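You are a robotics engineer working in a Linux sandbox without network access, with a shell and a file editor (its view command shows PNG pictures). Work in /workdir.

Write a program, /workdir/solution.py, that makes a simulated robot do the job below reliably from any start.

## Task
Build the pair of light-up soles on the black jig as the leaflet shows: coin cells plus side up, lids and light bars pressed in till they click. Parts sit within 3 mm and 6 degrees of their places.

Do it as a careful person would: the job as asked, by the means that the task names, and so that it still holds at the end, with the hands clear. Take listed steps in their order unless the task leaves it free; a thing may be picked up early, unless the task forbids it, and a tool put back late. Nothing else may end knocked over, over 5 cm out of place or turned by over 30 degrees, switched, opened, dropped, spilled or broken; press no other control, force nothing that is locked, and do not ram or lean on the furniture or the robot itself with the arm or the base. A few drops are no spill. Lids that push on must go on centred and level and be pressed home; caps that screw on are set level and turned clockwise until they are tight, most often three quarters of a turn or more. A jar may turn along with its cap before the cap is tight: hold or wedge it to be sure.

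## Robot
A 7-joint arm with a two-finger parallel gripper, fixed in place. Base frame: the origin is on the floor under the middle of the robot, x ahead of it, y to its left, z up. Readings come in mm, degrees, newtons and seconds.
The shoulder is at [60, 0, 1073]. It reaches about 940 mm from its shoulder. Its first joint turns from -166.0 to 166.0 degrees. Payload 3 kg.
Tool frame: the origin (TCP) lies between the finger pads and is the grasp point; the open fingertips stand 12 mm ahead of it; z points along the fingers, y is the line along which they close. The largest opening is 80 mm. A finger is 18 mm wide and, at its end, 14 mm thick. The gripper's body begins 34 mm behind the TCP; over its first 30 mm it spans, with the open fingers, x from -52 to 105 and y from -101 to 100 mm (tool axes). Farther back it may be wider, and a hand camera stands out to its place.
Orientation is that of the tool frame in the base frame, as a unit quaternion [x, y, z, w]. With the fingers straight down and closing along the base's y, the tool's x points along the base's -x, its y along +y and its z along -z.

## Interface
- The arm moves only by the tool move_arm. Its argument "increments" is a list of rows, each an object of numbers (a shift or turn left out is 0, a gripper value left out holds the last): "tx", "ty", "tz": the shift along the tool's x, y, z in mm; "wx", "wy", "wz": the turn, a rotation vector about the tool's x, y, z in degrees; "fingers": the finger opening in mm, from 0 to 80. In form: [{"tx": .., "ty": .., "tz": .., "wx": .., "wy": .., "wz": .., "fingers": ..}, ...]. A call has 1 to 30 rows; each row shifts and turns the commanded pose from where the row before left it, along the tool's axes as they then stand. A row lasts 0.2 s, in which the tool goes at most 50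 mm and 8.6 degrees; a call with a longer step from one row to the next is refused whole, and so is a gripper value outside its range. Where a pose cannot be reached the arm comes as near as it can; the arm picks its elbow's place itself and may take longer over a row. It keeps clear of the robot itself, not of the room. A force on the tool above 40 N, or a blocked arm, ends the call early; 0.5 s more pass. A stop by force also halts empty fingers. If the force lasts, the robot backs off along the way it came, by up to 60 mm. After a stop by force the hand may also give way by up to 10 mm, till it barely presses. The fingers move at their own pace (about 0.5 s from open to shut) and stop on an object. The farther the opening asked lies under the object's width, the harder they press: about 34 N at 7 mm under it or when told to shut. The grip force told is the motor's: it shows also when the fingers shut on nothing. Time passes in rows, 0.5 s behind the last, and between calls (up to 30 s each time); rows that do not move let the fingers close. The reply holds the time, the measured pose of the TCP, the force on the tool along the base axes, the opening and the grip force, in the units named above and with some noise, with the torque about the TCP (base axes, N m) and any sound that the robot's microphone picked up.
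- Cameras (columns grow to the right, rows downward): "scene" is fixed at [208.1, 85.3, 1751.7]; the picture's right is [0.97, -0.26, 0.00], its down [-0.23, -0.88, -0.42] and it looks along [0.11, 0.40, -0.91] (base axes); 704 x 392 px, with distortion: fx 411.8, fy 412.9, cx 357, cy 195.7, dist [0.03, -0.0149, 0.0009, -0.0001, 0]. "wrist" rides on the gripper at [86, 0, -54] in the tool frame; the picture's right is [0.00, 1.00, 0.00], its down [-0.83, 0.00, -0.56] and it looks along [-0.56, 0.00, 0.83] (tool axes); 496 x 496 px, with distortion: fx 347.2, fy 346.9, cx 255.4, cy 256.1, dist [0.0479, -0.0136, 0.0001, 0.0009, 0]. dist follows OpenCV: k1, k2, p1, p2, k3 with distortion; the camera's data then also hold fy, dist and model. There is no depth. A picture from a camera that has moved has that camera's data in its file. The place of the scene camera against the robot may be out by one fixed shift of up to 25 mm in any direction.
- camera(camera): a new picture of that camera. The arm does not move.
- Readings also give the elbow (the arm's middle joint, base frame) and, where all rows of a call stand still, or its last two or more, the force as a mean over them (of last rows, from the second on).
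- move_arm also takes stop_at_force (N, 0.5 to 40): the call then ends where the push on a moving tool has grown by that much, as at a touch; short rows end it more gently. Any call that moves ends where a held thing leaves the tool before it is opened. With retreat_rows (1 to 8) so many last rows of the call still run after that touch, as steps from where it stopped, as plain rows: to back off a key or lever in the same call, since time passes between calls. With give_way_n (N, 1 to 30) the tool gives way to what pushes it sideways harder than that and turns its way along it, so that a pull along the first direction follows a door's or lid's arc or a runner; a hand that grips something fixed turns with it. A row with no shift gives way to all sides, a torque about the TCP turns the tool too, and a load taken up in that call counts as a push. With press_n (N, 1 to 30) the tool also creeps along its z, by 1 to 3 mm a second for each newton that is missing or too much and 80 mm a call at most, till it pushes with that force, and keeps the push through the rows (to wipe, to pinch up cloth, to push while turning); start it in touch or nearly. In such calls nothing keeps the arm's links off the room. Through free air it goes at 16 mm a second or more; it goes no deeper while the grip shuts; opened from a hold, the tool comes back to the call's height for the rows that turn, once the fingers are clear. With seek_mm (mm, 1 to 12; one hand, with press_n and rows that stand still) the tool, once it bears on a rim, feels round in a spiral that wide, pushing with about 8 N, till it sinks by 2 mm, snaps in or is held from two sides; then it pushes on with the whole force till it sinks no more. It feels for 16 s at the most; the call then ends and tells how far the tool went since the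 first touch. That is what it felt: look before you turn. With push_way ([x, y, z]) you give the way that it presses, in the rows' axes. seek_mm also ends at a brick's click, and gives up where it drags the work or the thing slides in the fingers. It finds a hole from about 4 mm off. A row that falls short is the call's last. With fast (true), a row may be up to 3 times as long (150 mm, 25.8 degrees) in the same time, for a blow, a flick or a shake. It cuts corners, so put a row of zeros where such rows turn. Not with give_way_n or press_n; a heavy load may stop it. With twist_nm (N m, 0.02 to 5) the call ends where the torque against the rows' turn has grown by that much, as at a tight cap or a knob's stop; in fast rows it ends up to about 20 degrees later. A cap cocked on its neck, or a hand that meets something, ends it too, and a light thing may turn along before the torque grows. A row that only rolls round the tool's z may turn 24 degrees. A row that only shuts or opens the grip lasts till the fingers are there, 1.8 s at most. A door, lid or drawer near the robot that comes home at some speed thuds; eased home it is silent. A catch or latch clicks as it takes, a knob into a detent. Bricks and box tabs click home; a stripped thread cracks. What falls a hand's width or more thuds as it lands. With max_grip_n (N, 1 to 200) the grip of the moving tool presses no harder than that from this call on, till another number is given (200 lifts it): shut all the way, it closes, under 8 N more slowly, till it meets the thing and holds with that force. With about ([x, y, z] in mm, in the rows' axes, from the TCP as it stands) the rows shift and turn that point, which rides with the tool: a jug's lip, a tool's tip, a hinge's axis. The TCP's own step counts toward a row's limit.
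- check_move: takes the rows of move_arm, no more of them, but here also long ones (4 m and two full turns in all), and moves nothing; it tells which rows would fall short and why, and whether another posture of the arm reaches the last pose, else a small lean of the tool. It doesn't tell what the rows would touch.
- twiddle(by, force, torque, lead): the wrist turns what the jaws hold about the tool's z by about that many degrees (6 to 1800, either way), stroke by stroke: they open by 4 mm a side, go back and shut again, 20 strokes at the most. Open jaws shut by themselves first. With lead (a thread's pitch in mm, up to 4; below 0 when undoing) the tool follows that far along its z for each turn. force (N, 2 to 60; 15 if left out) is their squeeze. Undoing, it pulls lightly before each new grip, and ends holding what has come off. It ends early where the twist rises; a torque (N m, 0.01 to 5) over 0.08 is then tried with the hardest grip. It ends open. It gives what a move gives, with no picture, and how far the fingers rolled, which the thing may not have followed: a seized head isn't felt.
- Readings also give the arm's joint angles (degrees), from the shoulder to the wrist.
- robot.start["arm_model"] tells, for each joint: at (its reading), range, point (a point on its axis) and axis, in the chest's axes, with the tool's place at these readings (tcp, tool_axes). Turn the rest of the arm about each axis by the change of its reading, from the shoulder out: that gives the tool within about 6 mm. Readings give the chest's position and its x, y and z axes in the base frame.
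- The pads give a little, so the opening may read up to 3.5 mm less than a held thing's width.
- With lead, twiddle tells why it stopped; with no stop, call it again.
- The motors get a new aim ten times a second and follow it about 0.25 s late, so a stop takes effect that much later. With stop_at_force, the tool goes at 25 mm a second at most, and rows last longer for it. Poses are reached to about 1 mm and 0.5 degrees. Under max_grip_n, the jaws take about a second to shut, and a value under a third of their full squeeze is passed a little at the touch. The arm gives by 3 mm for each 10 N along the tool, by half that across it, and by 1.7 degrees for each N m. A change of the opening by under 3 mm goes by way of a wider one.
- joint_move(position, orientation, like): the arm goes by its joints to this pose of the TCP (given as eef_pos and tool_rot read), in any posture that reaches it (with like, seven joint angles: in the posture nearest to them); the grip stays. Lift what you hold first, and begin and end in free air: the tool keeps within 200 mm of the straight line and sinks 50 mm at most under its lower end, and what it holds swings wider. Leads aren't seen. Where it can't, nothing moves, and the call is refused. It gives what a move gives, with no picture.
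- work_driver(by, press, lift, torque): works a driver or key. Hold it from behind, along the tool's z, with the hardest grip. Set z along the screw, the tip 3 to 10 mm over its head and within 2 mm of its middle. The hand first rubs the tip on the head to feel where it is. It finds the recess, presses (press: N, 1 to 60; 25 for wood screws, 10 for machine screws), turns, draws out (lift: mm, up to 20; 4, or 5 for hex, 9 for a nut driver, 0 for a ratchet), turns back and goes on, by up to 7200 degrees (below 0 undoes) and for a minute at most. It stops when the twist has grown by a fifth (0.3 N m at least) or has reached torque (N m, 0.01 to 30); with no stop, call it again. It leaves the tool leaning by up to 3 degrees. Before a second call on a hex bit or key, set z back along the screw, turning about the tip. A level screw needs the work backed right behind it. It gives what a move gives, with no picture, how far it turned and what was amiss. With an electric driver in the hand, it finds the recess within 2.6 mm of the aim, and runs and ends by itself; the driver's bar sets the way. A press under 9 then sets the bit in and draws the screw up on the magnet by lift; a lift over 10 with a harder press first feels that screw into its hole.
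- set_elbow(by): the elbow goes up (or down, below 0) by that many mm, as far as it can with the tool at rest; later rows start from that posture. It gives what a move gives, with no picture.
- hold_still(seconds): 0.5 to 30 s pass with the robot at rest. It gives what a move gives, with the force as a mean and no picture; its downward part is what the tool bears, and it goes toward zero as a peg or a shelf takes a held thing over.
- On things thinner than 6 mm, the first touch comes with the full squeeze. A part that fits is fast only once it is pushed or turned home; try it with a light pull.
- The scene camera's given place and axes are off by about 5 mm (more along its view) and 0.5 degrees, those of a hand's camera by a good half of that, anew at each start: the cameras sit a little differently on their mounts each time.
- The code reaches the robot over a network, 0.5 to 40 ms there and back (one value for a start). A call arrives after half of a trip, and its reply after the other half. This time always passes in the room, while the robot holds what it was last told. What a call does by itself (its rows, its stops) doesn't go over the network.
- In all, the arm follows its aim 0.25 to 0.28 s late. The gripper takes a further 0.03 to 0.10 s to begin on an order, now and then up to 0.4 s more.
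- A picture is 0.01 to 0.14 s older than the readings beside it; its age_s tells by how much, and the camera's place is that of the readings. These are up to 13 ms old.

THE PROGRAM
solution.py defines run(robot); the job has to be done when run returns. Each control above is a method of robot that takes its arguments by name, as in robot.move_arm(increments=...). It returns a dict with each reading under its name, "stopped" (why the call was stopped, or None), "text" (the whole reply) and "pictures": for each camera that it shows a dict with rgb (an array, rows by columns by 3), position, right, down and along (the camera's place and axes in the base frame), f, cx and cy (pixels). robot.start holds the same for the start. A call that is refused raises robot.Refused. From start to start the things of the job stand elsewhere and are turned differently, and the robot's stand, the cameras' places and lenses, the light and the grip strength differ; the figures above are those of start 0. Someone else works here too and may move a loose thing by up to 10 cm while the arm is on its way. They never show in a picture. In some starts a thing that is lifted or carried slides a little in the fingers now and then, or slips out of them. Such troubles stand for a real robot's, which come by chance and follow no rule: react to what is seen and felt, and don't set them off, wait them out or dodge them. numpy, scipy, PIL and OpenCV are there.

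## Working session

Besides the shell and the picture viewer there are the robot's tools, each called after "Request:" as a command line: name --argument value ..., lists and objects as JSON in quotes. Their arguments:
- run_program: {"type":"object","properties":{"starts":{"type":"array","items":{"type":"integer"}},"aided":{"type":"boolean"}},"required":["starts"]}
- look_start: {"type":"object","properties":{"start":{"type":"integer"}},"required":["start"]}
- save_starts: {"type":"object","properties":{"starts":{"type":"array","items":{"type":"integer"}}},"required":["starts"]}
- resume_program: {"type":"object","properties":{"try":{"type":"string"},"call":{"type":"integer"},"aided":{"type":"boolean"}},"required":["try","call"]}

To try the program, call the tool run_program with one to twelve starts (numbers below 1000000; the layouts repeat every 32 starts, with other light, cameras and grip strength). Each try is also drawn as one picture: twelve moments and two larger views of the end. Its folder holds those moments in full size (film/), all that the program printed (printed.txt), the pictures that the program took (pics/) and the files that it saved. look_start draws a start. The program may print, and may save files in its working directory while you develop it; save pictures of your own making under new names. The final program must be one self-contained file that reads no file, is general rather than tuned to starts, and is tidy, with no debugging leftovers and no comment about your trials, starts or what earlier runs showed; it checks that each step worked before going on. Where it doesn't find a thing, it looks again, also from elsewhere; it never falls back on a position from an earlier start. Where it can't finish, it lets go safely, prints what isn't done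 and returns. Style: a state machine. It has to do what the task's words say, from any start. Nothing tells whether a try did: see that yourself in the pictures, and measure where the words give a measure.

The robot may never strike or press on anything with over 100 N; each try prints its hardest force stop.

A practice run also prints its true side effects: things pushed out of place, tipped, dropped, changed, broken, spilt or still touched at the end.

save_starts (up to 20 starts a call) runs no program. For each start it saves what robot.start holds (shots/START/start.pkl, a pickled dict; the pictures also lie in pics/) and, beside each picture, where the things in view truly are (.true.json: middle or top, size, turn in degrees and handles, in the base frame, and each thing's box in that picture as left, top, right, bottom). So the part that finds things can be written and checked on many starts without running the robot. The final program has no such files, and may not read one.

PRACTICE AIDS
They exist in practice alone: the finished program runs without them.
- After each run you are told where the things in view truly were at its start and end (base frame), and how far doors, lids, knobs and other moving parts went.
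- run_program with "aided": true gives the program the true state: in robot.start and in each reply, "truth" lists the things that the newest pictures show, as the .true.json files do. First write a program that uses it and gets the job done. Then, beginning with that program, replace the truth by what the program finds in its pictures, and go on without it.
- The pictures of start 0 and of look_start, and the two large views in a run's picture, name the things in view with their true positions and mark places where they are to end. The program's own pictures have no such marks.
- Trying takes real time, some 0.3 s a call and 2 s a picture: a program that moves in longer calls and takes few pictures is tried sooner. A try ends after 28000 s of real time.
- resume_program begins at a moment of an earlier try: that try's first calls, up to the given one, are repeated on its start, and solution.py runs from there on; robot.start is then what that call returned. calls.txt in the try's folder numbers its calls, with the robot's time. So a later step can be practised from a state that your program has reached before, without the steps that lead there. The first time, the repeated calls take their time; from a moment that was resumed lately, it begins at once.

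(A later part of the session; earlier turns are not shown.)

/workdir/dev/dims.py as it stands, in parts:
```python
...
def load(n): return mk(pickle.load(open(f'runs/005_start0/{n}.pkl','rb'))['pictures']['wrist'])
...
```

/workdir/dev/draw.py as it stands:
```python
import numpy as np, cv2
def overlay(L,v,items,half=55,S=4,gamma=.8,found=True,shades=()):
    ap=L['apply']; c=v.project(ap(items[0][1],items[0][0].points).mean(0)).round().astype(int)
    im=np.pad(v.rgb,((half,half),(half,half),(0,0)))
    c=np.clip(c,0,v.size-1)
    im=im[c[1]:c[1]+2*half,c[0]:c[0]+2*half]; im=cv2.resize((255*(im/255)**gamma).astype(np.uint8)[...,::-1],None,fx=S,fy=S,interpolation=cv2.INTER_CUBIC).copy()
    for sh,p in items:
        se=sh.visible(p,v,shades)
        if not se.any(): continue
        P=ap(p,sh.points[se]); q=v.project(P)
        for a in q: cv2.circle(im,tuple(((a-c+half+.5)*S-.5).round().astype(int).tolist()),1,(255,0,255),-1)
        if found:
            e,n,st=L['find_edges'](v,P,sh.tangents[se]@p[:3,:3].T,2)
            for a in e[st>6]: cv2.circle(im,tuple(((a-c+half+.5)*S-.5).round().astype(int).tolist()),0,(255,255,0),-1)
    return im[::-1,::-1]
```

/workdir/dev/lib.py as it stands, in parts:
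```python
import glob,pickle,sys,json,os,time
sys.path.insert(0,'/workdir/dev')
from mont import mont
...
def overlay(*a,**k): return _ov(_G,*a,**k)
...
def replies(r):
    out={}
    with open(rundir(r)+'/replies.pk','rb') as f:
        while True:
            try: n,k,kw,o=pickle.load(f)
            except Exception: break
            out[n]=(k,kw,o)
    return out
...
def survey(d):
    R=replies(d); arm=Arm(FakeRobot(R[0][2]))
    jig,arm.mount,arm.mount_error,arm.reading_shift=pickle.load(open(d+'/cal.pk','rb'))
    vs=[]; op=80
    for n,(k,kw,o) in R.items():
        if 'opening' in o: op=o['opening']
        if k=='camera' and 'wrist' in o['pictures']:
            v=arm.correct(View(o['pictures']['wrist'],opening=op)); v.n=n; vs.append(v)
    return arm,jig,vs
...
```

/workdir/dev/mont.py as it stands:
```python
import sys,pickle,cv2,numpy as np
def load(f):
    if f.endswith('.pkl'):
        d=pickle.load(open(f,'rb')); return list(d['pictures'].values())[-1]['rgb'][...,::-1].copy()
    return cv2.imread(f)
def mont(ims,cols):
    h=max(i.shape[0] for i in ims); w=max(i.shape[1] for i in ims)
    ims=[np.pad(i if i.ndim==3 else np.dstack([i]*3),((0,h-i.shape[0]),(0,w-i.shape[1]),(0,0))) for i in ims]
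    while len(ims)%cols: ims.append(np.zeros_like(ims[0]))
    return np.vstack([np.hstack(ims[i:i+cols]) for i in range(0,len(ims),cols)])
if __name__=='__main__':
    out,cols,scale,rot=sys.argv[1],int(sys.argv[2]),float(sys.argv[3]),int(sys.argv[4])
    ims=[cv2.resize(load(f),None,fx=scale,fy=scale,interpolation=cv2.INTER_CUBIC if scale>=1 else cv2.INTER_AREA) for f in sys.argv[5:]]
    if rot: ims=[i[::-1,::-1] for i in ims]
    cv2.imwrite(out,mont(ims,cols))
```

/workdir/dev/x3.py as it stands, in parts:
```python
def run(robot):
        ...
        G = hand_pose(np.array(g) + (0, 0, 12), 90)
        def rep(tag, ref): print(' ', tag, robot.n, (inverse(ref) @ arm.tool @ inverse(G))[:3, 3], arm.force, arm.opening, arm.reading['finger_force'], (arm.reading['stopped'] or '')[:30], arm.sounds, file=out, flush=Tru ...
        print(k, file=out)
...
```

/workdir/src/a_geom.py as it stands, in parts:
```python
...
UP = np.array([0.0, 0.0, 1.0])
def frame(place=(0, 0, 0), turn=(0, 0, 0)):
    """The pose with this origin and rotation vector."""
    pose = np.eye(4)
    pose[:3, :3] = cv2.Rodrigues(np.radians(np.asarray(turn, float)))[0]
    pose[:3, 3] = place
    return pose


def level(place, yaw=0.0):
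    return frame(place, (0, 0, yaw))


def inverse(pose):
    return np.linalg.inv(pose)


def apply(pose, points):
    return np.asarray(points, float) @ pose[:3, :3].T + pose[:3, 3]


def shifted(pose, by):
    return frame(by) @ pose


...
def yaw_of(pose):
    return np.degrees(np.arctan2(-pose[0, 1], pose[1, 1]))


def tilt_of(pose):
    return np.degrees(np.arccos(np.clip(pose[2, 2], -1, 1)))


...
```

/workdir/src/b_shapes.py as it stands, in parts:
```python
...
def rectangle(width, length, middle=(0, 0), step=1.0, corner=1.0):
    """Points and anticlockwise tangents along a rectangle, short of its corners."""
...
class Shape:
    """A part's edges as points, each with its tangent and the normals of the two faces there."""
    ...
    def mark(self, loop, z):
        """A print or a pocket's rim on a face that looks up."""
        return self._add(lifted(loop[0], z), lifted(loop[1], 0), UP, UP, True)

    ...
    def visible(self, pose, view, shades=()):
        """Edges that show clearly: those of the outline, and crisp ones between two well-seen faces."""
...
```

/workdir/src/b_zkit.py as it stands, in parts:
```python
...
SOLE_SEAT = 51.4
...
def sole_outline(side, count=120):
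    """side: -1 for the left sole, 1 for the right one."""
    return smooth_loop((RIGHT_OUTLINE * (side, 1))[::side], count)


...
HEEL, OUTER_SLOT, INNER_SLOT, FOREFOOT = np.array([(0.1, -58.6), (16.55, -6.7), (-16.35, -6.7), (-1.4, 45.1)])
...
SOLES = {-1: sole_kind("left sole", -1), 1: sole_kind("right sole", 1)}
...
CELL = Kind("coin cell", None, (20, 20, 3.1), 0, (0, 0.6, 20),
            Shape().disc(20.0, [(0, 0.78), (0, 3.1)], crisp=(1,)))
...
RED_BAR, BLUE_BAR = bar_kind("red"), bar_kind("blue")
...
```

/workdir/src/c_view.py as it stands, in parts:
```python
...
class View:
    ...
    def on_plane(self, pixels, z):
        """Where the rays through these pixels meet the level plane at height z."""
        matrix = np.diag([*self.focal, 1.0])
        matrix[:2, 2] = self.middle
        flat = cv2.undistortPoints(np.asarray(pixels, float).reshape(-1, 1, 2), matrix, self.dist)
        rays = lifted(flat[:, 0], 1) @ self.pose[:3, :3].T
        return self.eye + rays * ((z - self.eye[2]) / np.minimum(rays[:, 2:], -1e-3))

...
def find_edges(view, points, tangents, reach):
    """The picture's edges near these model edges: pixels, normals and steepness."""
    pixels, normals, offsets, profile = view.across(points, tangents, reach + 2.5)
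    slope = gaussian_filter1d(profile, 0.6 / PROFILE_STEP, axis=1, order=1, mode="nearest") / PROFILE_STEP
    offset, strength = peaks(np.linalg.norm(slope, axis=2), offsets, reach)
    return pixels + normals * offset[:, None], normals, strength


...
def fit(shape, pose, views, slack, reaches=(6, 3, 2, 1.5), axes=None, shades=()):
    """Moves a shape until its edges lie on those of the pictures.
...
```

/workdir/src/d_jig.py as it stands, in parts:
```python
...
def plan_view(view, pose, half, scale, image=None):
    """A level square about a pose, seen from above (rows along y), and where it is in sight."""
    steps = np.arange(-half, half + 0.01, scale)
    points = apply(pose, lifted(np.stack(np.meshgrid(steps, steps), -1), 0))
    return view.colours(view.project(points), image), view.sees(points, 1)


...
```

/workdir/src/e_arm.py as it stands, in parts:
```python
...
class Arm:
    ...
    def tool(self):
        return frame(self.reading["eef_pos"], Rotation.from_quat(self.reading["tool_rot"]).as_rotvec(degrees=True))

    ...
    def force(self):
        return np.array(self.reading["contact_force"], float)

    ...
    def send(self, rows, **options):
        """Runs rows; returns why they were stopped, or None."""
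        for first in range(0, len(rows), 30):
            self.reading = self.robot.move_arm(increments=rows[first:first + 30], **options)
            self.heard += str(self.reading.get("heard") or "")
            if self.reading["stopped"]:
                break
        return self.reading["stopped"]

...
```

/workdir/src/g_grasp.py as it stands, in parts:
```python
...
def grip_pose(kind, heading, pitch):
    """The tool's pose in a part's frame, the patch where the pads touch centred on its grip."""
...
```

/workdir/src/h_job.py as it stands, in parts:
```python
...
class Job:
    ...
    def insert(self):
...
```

View /workdir/pics/a.png

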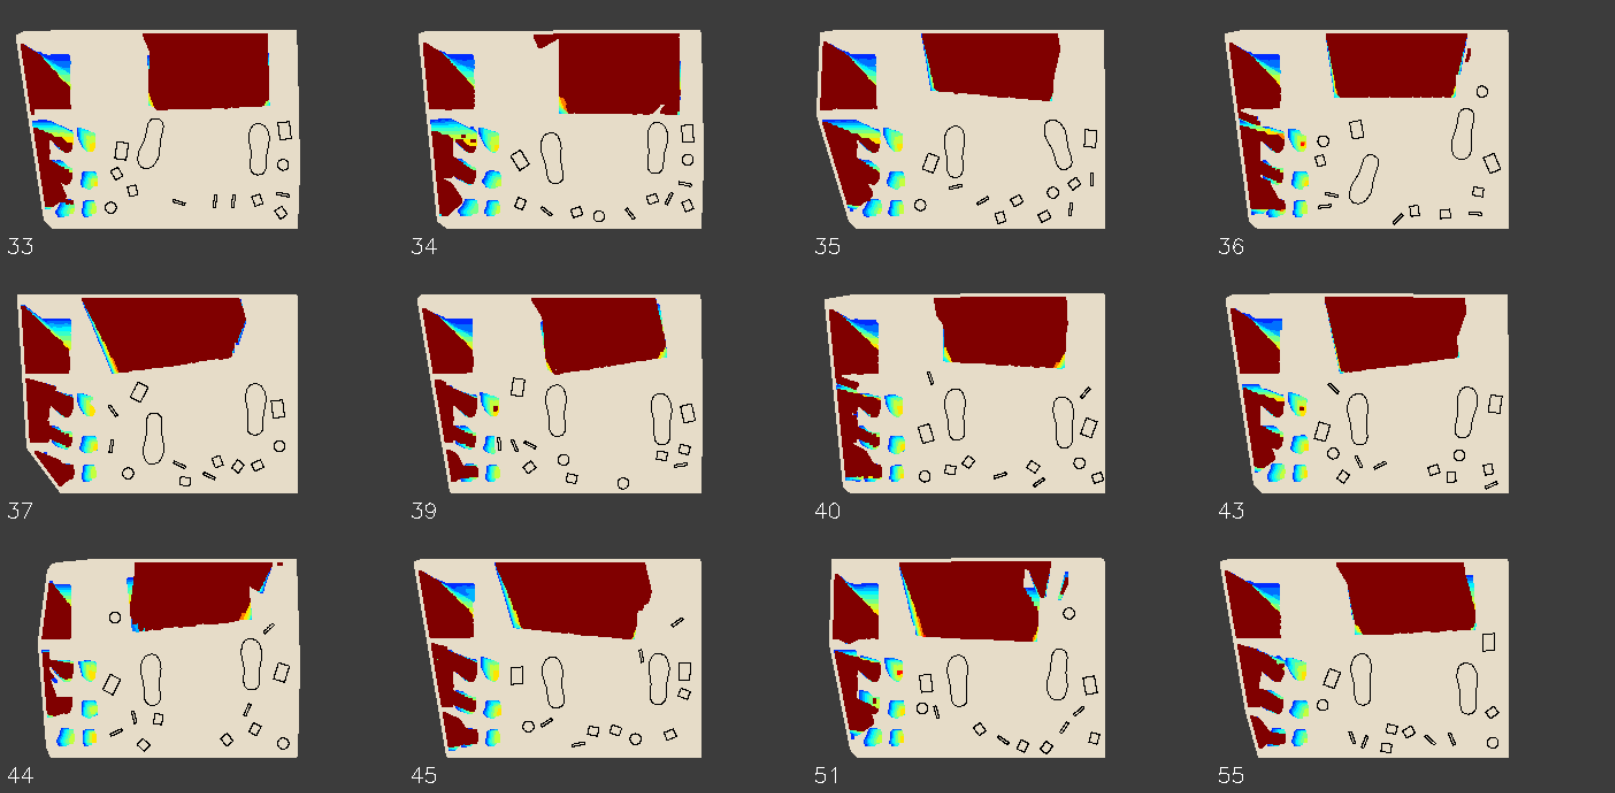

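```bash
cd /workdir && du -sh runs; df -h . | tail -1; cat > dev/show.py <<'E'
import sys; sys.path.insert(0,'/workdir/dev')
from lib import *
# show.py out cols scale crop(r0,r1,c0,c1 or all) 014s0:n,n,n ...
out,cols,scale,crop=sys.argv[1],int(sys.argv[2]),float(sys.argv[3]),sys.argv[4]
ims=[]
for a in sys.argv[5:]:
    r,ns=a.split(':'); R=replies(f'/workdir/runs/{r.replace("s","_start")}')
    for n in ns.split(','):
        im=list(R[int(n)][2]['pictures'].values())[-1]['rgb'][::-1,::-1,::-1]
        if crop!='all': r0,r1,c0,c1=map(int,crop.split(',')); im=im[r0:r1,c0:c1]
        im=cv2.resize(im,None,fx=scale,fy=scale,interpolation=cv2.INTER_CUBIC if scale>1 else cv2.INTER_AREA); cv2.putText(im,f'{r}:{n}',(3,14),0,.45,(0,0,255)); ims.append(im)
cv2.imwrite(f'/workdir/pics/{out}.png',mont(ims,cols))
E
python dev/show.py a 6 1.15 10,290,125,355 014s0:140,173,176,178,184,217 014s34:197,202,205,207,213,241 014s39:234,239,242,244,250
```

```text
906M	runs
/dev/vda        252G  2.4G   79G   3% /
```

View /workdir/pics/a.png

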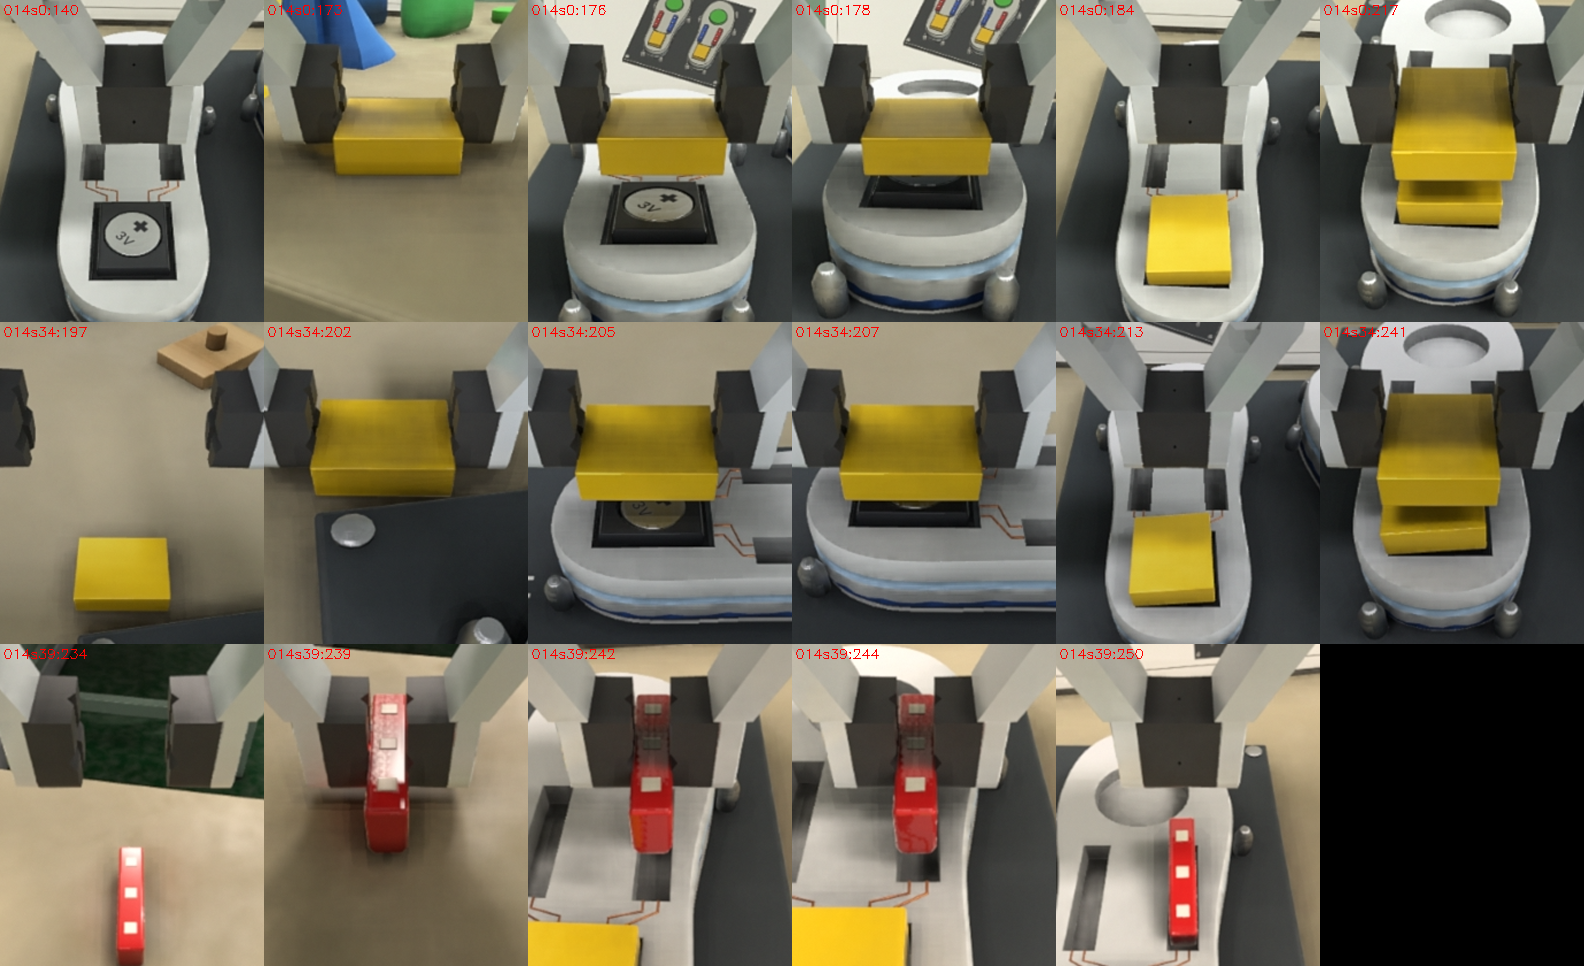

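```bash
cd /workdir
cat > dev/t_bias.py <<'E'
import sys; sys.path.insert(0,'dev')
from lib import *
ims=[]
for d in sorted(glob.glob('runs/014_*')):
    arm,jig,vs=survey(d); V={v.n:v for v in vs}
    L=[l.split() for l in open(d+'/steps.txt')]
    step=None
    for l in L:
        if l[1]=='==': step=' '.join(l[2:]).split(' [')[0]; cnt=0
        if l[1]=='track':
            cnt+=1
            if cnt==1 or not any(w in step for w in('case','cell')) and step not in('left sole','right sole'): continue
            side=-1 if 'left' in step else 1; v=V[int(l[0])]; S=jig@level((side*SOLE_SEAT,0,0)); m=(side,1)
            sh=[(v.tool,(-20,-16,0),(20,16,20))] if v.opening>5 else []
            S,su=fit(SOLES[side].shape,S,[v],(2,2,.02,.02,.02,2),(4,3,2,1.5),shades=sh)
            e=apply(inverse(S),v.eye)-(0,-58,22); out=[]
            for nm,rim in (('heel',rectangle(30.2,36.2,HEEL*m)),('out',rectangle(9.9,44.8,OUTER_SLOT*m)),('rim',sole_outline(side))):
                F=Shape().mark(rim,22); se=F.visible(S,v,sh)
                if not se.any(): continue
                px,n,st=find_edges(v,apply(S,F.points[se]),F.tangents[se]@S[:3,:3].T,3); q=apply(inverse(S),v.on_plane(px,S[2,3]+22))-F.points[se]; t=F.tangents[se]; o=np.cross(t,UP)
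                r=[]
                for ax in ((-1,0,0),(1,0,0),(0,-1,0),(0,1,0)):
                    k=(o@ax>.85)&(st>8); r.append('%5.2f'%np.median((q*o).sum(1)[k]) if k.sum()>2 else '  -  ')
                out.append(nm+' '+' '.join(r))
            if side==1: print(d[-2:],l[0].ljust(3),step[:9].ljust(9),'sl%2.0f'%np.degrees(np.arctan2(np.hypot(*e[:2]),e[2])),(inverse(jig)@S)[:2,3],' | '.join(out))
            if side==1 and d.endswith('t0'): ims.append(overlay(v,[(Shape().mark(rectangle(30.2,36.2,HEEL*m),22),S),(SOLES[side].shape,S)],half=100,S=2,shades=sh))
cv2.imwrite('pics/a.png',mont(ims[:4],4))
E
python dev/t_bias.py
```

```text
t0 74  right sol sl25 [52.27  0.41] heel  0.08  0.06 -0.01  0.05 | out  0.10  0.03  0.20   -   | rim -0.05  0.04  0.30   -  
t0 110 battery c sl45 [52.3   0.06] heel  0.11  0.02 -0.06   -   | rim -0.16 -0.07 -0.01 -0.20
t0 118 battery c sl38 [52.47  0.27] heel  0.11  0.07  0.05  0.16 | out  0.13  0.01  0.06   -   | rim -0.13  0.03  0.47   -  
t0 154 coin cell sl45 [52.46  0.31] heel  0.11  0.09 -0.03   -   | rim -0.02  0.00  0.07   -  
t0 162 coin cell sl38 [52.19  0.61] heel  0.09  0.09  0.04  0.23 | out  0.09  0.05  0.03   -   | rim -0.17  0.04  0.47   -  
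34 74  right sol sl25 [51.74  0.05] heel  0.08  0.05 -0.01  0.04 | out  0.10  0.00 -0.03   -   | rim -0.10  0.12  0.38   -  
34 110 battery c sl44 [51.55 -0.06] heel  0.15  0.08 -0.08   -   | rim  0.03  0.07 -0.21   -  
34 118 battery c sl38 [51.97  0.13] heel  0.08  0.03 -0.02  0.05 | out  0.06  0.05  0.06   -   | rim -0.09  0.08  0.62   -  
34 154 coin cell sl46 [52.26  0.12] heel  0.07  0.02 -0.08   -   | rim  0.05  0.07  0.33   -  
34 162 coin cell sl38 [52.35  0.19] heel  0.13  0.10 -0.00  0.08 | out  0.08 -0.03  0.06   -   | rim -0.15  0.27  0.53   -  
39 74  right sol sl23 [51.6   0.04] heel  0.04  0.02 -0.02  0.03 | out  0.08 -0.03  0.25   -   | rim -0.14  0.06  0.29   -  
39 110 battery c sl44 [51.45 -0.29] heel  0.10  0.06 -0.08   -   | rim -0.18  0.03  0.22   -  
39 118 battery c sl37 [51.25 -0.07] heel  0.07  0.03 -0.03 -0.01 | out  0.08  0.01  0.11   -   | rim -0.17  0.04  0.52   -  
39 154 coin cell sl46 [51.77 -0.09] heel  0.06  0.03  0.00   -   | rim  0.22 -0.00 -0.15   -  
39 162 coin cell sl37 [51.26  0.16] heel  0.04  0.01 -0.03  0.08 | out  0.10 -0.01  0.17   -   | rim -0.14  0.04  0.47   -  
44 82  right sol sl24 [52.12  0.12] heel   -   -0.18  0.01  0.07 | out -1.33 -0.12  0.24   -   | rim -0.28  0.46  0.16   -  
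44 118 battery c sl44 [53.38 -0.34] heel -0.59  0.80 -0.10   -   | rim -0.42  0.12 -0.09 -0.21
44 126 battery c sl37 [51.02 -0.29] heel   -   -0.01  0.04  0.10 | out   -    0.96  0.08   -   | rim   -     -    0.34   -  
44 162 coin cell sl51 [51.79 -0.38] heel   -   -0.00 -0.04   -   | rim   -     -    0.12 -0.03
44 170 coin cell sl37 [50.97 -0.28] heel   -    0.01  0.06  0.16 | out   -    1.06  0.11   -   | rim -0.93   -    0.41   -  
```

View /workdir/pics/a.png

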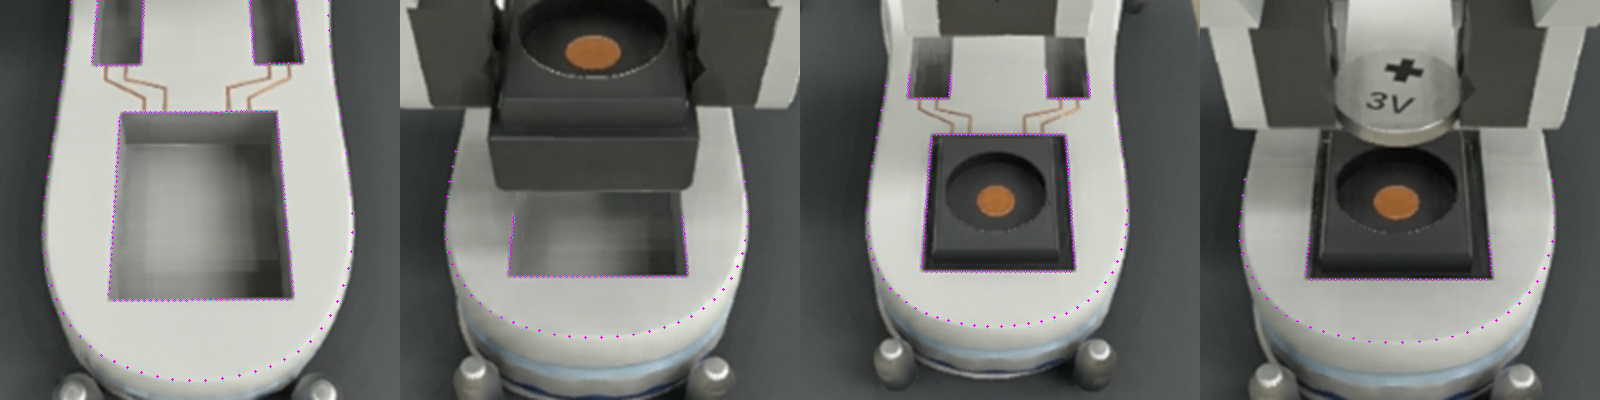

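```bash
cd /workdir && grep -E 'track|down' runs/014_start44/steps.txt | cut -c1-60 | paste - - | head -24; python dev/show.py a 5 0.9 0,330,70,420 014s44:82,118,126,162,170
```

```text
36 track left sole 0.10 [4.0 0.5] -0.86	44 track left sole 0.94 [-0.5 0.5] 0.03
56 down [-0.5 0.2 -0.1] of 13.00 [0.4 0.5 -1.4]	60 track left sole 0.93 [-0.3 0.2] -0.09
66 track right sole 0.92 [-0.2 0.3] 0.04	78 down [0.3 0.2 -0.0] of 13.00 [0.0 0.9 0.6]
82 track right sole 0.94 [2.3 0.1] 0.09	88 track battery case 1.00 [0.3 0.1] -0.11
96 track left sole 0.90 [-0.1 -0.3] -0.01	100 down [0.4 -0.0 6.9] of 13.30 [-1.0 -0.4 0.6]
104 track battery case 0.73 [0.5 0.1] -0.15	110 track battery case 0.99 [0.2 -0.1] 0.30
118 track right sole 0.89 [-0.0 -0.5] -0.03	122 down [0.3 -0.2 7.4] of 13.30 [0.0 -0.2 -0.1]
126 track battery case 0.89 [0.2 0.1] -0.32	132 track coin cell 0.80 [-0.4 -0.2] 0.00
140 track battery case 0.91 [0.0 0.2] -0.00	144 down [0.1 0.0 3.3] of 3.60 [0.3 -0.6 0.7]
148 track coin cell 1.00 [0.4 -0.4] 0.20	154 track coin cell 0.95 [-0.8 -0.5] -0.93
162 track battery case 1.00 [0.2 0.3] -0.01	166 down [-0.1 0.0 2.7] of 3.60 [0.5 0.1 0.5]
170 track coin cell 1.00 [-0.6 -0.6] -0.12	176 track battery lid 1.00 [-0.1 0.3] -0.01
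184 track battery case 0.86 [0.0 -0.1] 0.00	188 down [0.3 0.2 0.2] of 4.30 [0.8 0.7 1.4]
192 track battery lid 0.98 [0.1 0.2] 0.06	198 track battery lid 0.97 [0.6 -0.3] 0.06
206 track battery case 0.88 [-0.4 0.1] 0.01	210 down [0.3 -0.5 1.8] of 4.30 [-0.1 0.0 0.4]
214 track battery lid 0.93 [0.5 0.4] 1.09	220 track red light bar 0.98 [0.0 0.5] 0.01
228 track left sole 0.67 [-0.1 0.8] 0.04	232 down [0.5 -0.1 2.4] of 8.10 [-0.1 1.0 -0.7]
236 track red light bar 0.85 [0.6 1.0] 0.87	
```

View /workdir/pics/a.png

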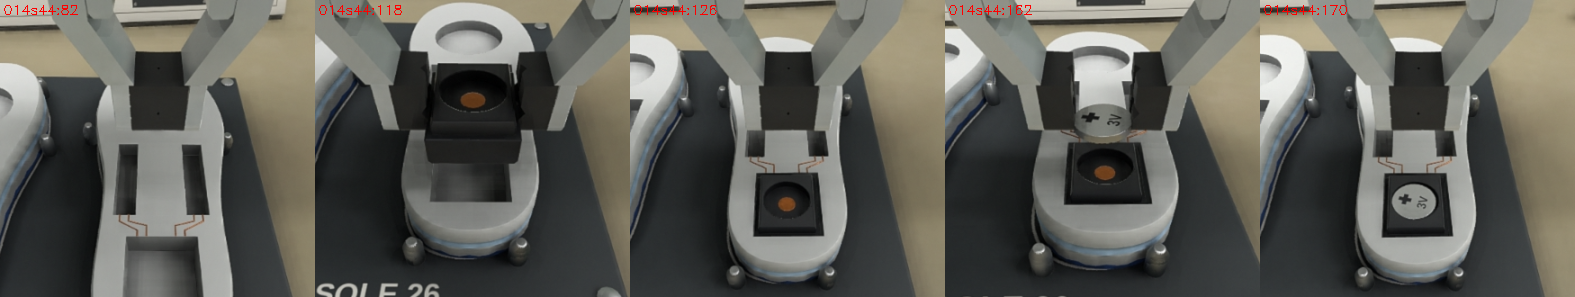

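```bash
cd /workdir && cat > dev/trace.py <<'E'
import sys; sys.path.insert(0,'/workdir/dev')
from lib import *
# trace.py 014s44 from to : tool pose in the jig frame per call
d='/workdir/runs/'+sys.argv[1].replace('s','_start'); R=replies(d); jig=pickle.load(open(d+'/cal.pk','rb'))[0]
for n in range(int(sys.argv[2]),int(sys.argv[3])+1):
    if n not in R: break
    k,kw,o=R[n]
    if 'eef_pos' not in o: continue
    T=inverse(jig)@frame(o['eef_pos'],Rotation.from_quat(o['tool_rot']).as_rotvec(degrees=True))
    print(n,len(kw.get('increments',[])),''.join(f'{a[:4]}={b if np.isscalar(b) else ""} ' for a,b in kw.items() if a!='increments'),T[:3,3].round(1),'yaw %.1f p%.1f'%(yaw_of(T),180-tilt_of(T)),'F',(jig[:3,:3].T@o['contact_force']).round(0),o['opening'],o['finger_force'],(o['stopped'] or '')[8:45],o.get('heard',''))
E
python dev/trace.py 014s44 74 86; python dev/trace.py 014s44 53 62; python dev/trace.py 014s34 206 212;  python dev/trace.py 014s0 67 73; python dev/show.py a 4 0.8 all 014s44:71,74,76,82
```

```text
75 4 give=12.0  [ 51.6 -20.8  41. ] yaw 90.5 p0.2 F [ 0. -0.  0.] 57.4 42.3  
77 1 give=12.0  [ 51.3 -21.2  37.2] yaw 90.5 p0.5 F [ 1. -0. -1.] 57.4 41.6  
78 18 give=2.0 stop=5.0  [ 51.9 -21.2  21.6] yaw 90.4 p0.3 F [-1.  1.  1.] 57.4 42.1 in row 18: the force on the tool chan 
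79 2  [ 51.8 -21.2  21.6] yaw 90.4 p0.3 F [0. 1. 0.] 66.4 0.1  
80 3 give=12.0  [ 51.7 -21.6  46.2] yaw 90.4 p0.3 F [ 0.  0. -1.] 66.4 0.0  
81 2  [ 51.1 -21.2  79.9] yaw 89.8 p0.1 F [-0.  0. -0.] 0.0 32.8  
83 4 give=12.0  [ 51.7 -21.6  43.7] yaw 90.0 p0.1 F [-0. -0.  0.] 0.0 32.9  
84 9 give=12.0 stop=3.0  [ 51.9 -21.6  33.7] yaw 89.8 p0.1 F [0. 0. 1.] 0.0 32.4 in row 9: the force on the tool chang 
85 4 pres=12.0  [ 52.  -21.5  33.7] yaw 90.0 p0.0 F [-2. -5. 11.] 0.0 32.1  
86 3 give=12.0  [ 51.5 -22.2  53.8] yaw 89.8 p0.1 F [1. 1. 1.] 0.0 32.2  
53 4 give=12.0  [-52.2 -22.2  41. ] yaw 89.5 p0.5 F [ 0.  0. -2.] 56.4 42.3  
55 1 give=12.0  [-53.3 -21.8  37.5] yaw 89.5 p0.4 F [ 0. -1. -1.] 56.4 41.7  
56 18 give=2.0 stop=5.0  [-52.9 -21.7  21.9] yaw 89.5 p0.3 F [-0.  1. -1.] 56.4 42.4 in row 18: the force on the tool chan 
57 2  [-52.9 -21.7  21.8] yaw 89.5 p0.3 F [-0.  0.  0.] 65.9 0.1  
58 3 give=12.0  [-53.1 -21.9  46.5] yaw 89.5 p0.3 F [ 0.  0. -0.] 65.9 0.1  
59 2  [-51.1 -21.1  78. ] yaw 90.0 p0.1 F [-0.  0. -0.] 0.0 30.6  
61 4 give=12.0  [-51.3 -21.7  44.3] yaw 90.0 p0.1 F [-1.  0.  0.] 0.0 30.9  
62 9 give=12.0 stop=3.0  [-51.6 -21.6  33.8] yaw 90.0 p0.1 F [-0.  0. -0.] 0.0 30.7 in row 9: the force on the tool chang 
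206 2 give=12.0  [-52.4 -59.3  45.4] yaw -179.1 p1.4 F [-0. -0.  0.] 34.2 38.4  
208 1 give=12.0  [-52.4 -59.   41.8] yaw -179.6 p1.4 F [-0.  1. -0.] 34.2 37.9  
209 9 give=2.0 stop=5.0  [-52.5 -58.6  40.5] yaw -179.6 p1.7 F [-1.  0.  2.] 34.2 37.8 in row 6: the force on the tool chang 
210 2  [-52.5 -58.6  40.5] yaw -179.6 p1.8 F [0. 0. 1.] 43.6 0.1  
211 3 give=12.0  [-52.8 -58.8  65.1] yaw -179.6 p1.8 F [ 1. -1.  0.] 43.6 0.1  
212 13  [-51.5 -59.4  85.1] yaw 89.6 p0.0 F [ 0. -0. -0.] 0.0 26.9  
67 4 give=12.0  [ 51.6 -21.4  40.4] yaw 90.2 p0.2 F [-1. -0. -0.] 57.0 34.0  
69 1 give=12.0  [ 51.8 -21.6  37.3] yaw 90.2 p0.2 F [ 0.  1. -0.] 57.0 34.1  
70 18 give=2.0 stop=5.0  [ 52.6 -21.9  21.4] yaw 90.2 p0.1 F [-0. -0. -0.] 57.0 34.3 in row 18: the force on the tool chan 
71 2  [ 52.6 -21.9  21.4] yaw 90.1 p0.1 F [-0.  1. -0.] 66.2 0.0  
72 3 give=12.0  [ 51.9 -21.6  46.6] yaw 90.2 p0.1 F [-1. -0.  0.] 66.2 0.1  
73 2  [ 51.7 -21.5  79.5] yaw 89.7 p0.1 F [0. 1. 0.] 0.1 25.2  
```

View /workdir/pics/a.png

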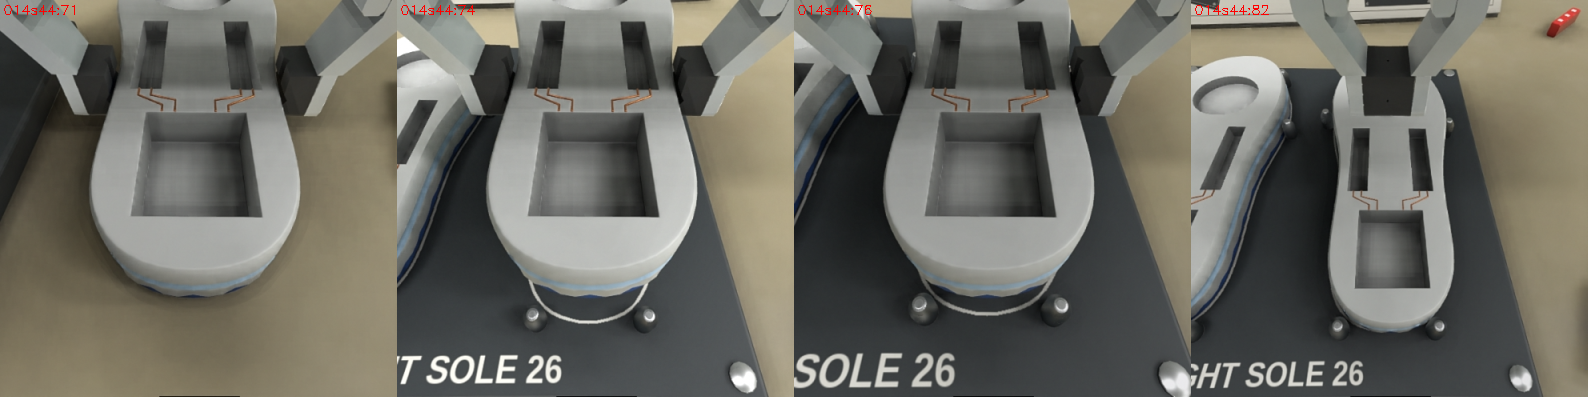

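```bash
cd /workdir
cat > dev/t_hand.py <<'E'
import sys; sys.path.insert(0,'dev')
from lib import *
ims=[]
for d,ns,K,h in [('014_start39',(239,242),RED_BAR,(-.1,-.6,-.2)),('014_start0',(151,156),CELL,(.2,0,0))]:
    arm,jig,vs=survey('runs/'+d); V={v.n:v for v in vs}
    held=shifted(inverse(grip_pose(K,90,0)),h)
    for n in ns:
        v=V[n]; ims.append(overlay(v,[(K.shape,v.tool@held)],half=80 if K is RED_BAR else 50,S=5 if K is RED_BAR else 8)[:,200:600])
cv2.imwrite('pics/a.png',mont(ims,4))
arm,jig,vs=survey('runs/014_start0'); vs=[v for v in vs if v.n<35][-7:]
pl=np.mean([plan_view(v,shifted(jig,12*UP),111,.25)[0] for v in vs],0); g=cv2.GaussianBlur(np.min([plan_view(v,shifted(jig,12*UP),111,.25)[0].mean(2) for v in vs[:1]+vs[3:5]],0),None,5)
n,l,st,c=cv2.connectedComponentsWithStats((g>np.median(g)*1.35).astype(np.uint8)); print([(tuple((c[i]/4-111).round(1).tolist()),int(st[i,4])) for i in range(1,n) if 30<st[i,4]<500])
E
python dev/t_hand.py
```

```text
[((-28.1, -109.9), 208), ((9.5, -110.2), 66), ((68.6, -109.8), 220), ((-23.6, -108.6), 60), ((8.2, -103.7), 186), ((-25.2, -102.9), 331), ((1.6, -101.8), 170), ((-10.1, -102.0), 83), ((-30.9, -89.2), 341), ((32.1, -89.2), 360), ((72.9, -89.0), 396), ((-12.2, 31.9), 367), ((93.5, 33.8), 365), ((12.0, 41.9), 368), ((-92.7, 42.3), 426), ((-80.3, 78.8), 357), ((80.7, 78.7), 362), ((-26.1, 87.1), 285), ((26.4, 87.1), 289)]
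```

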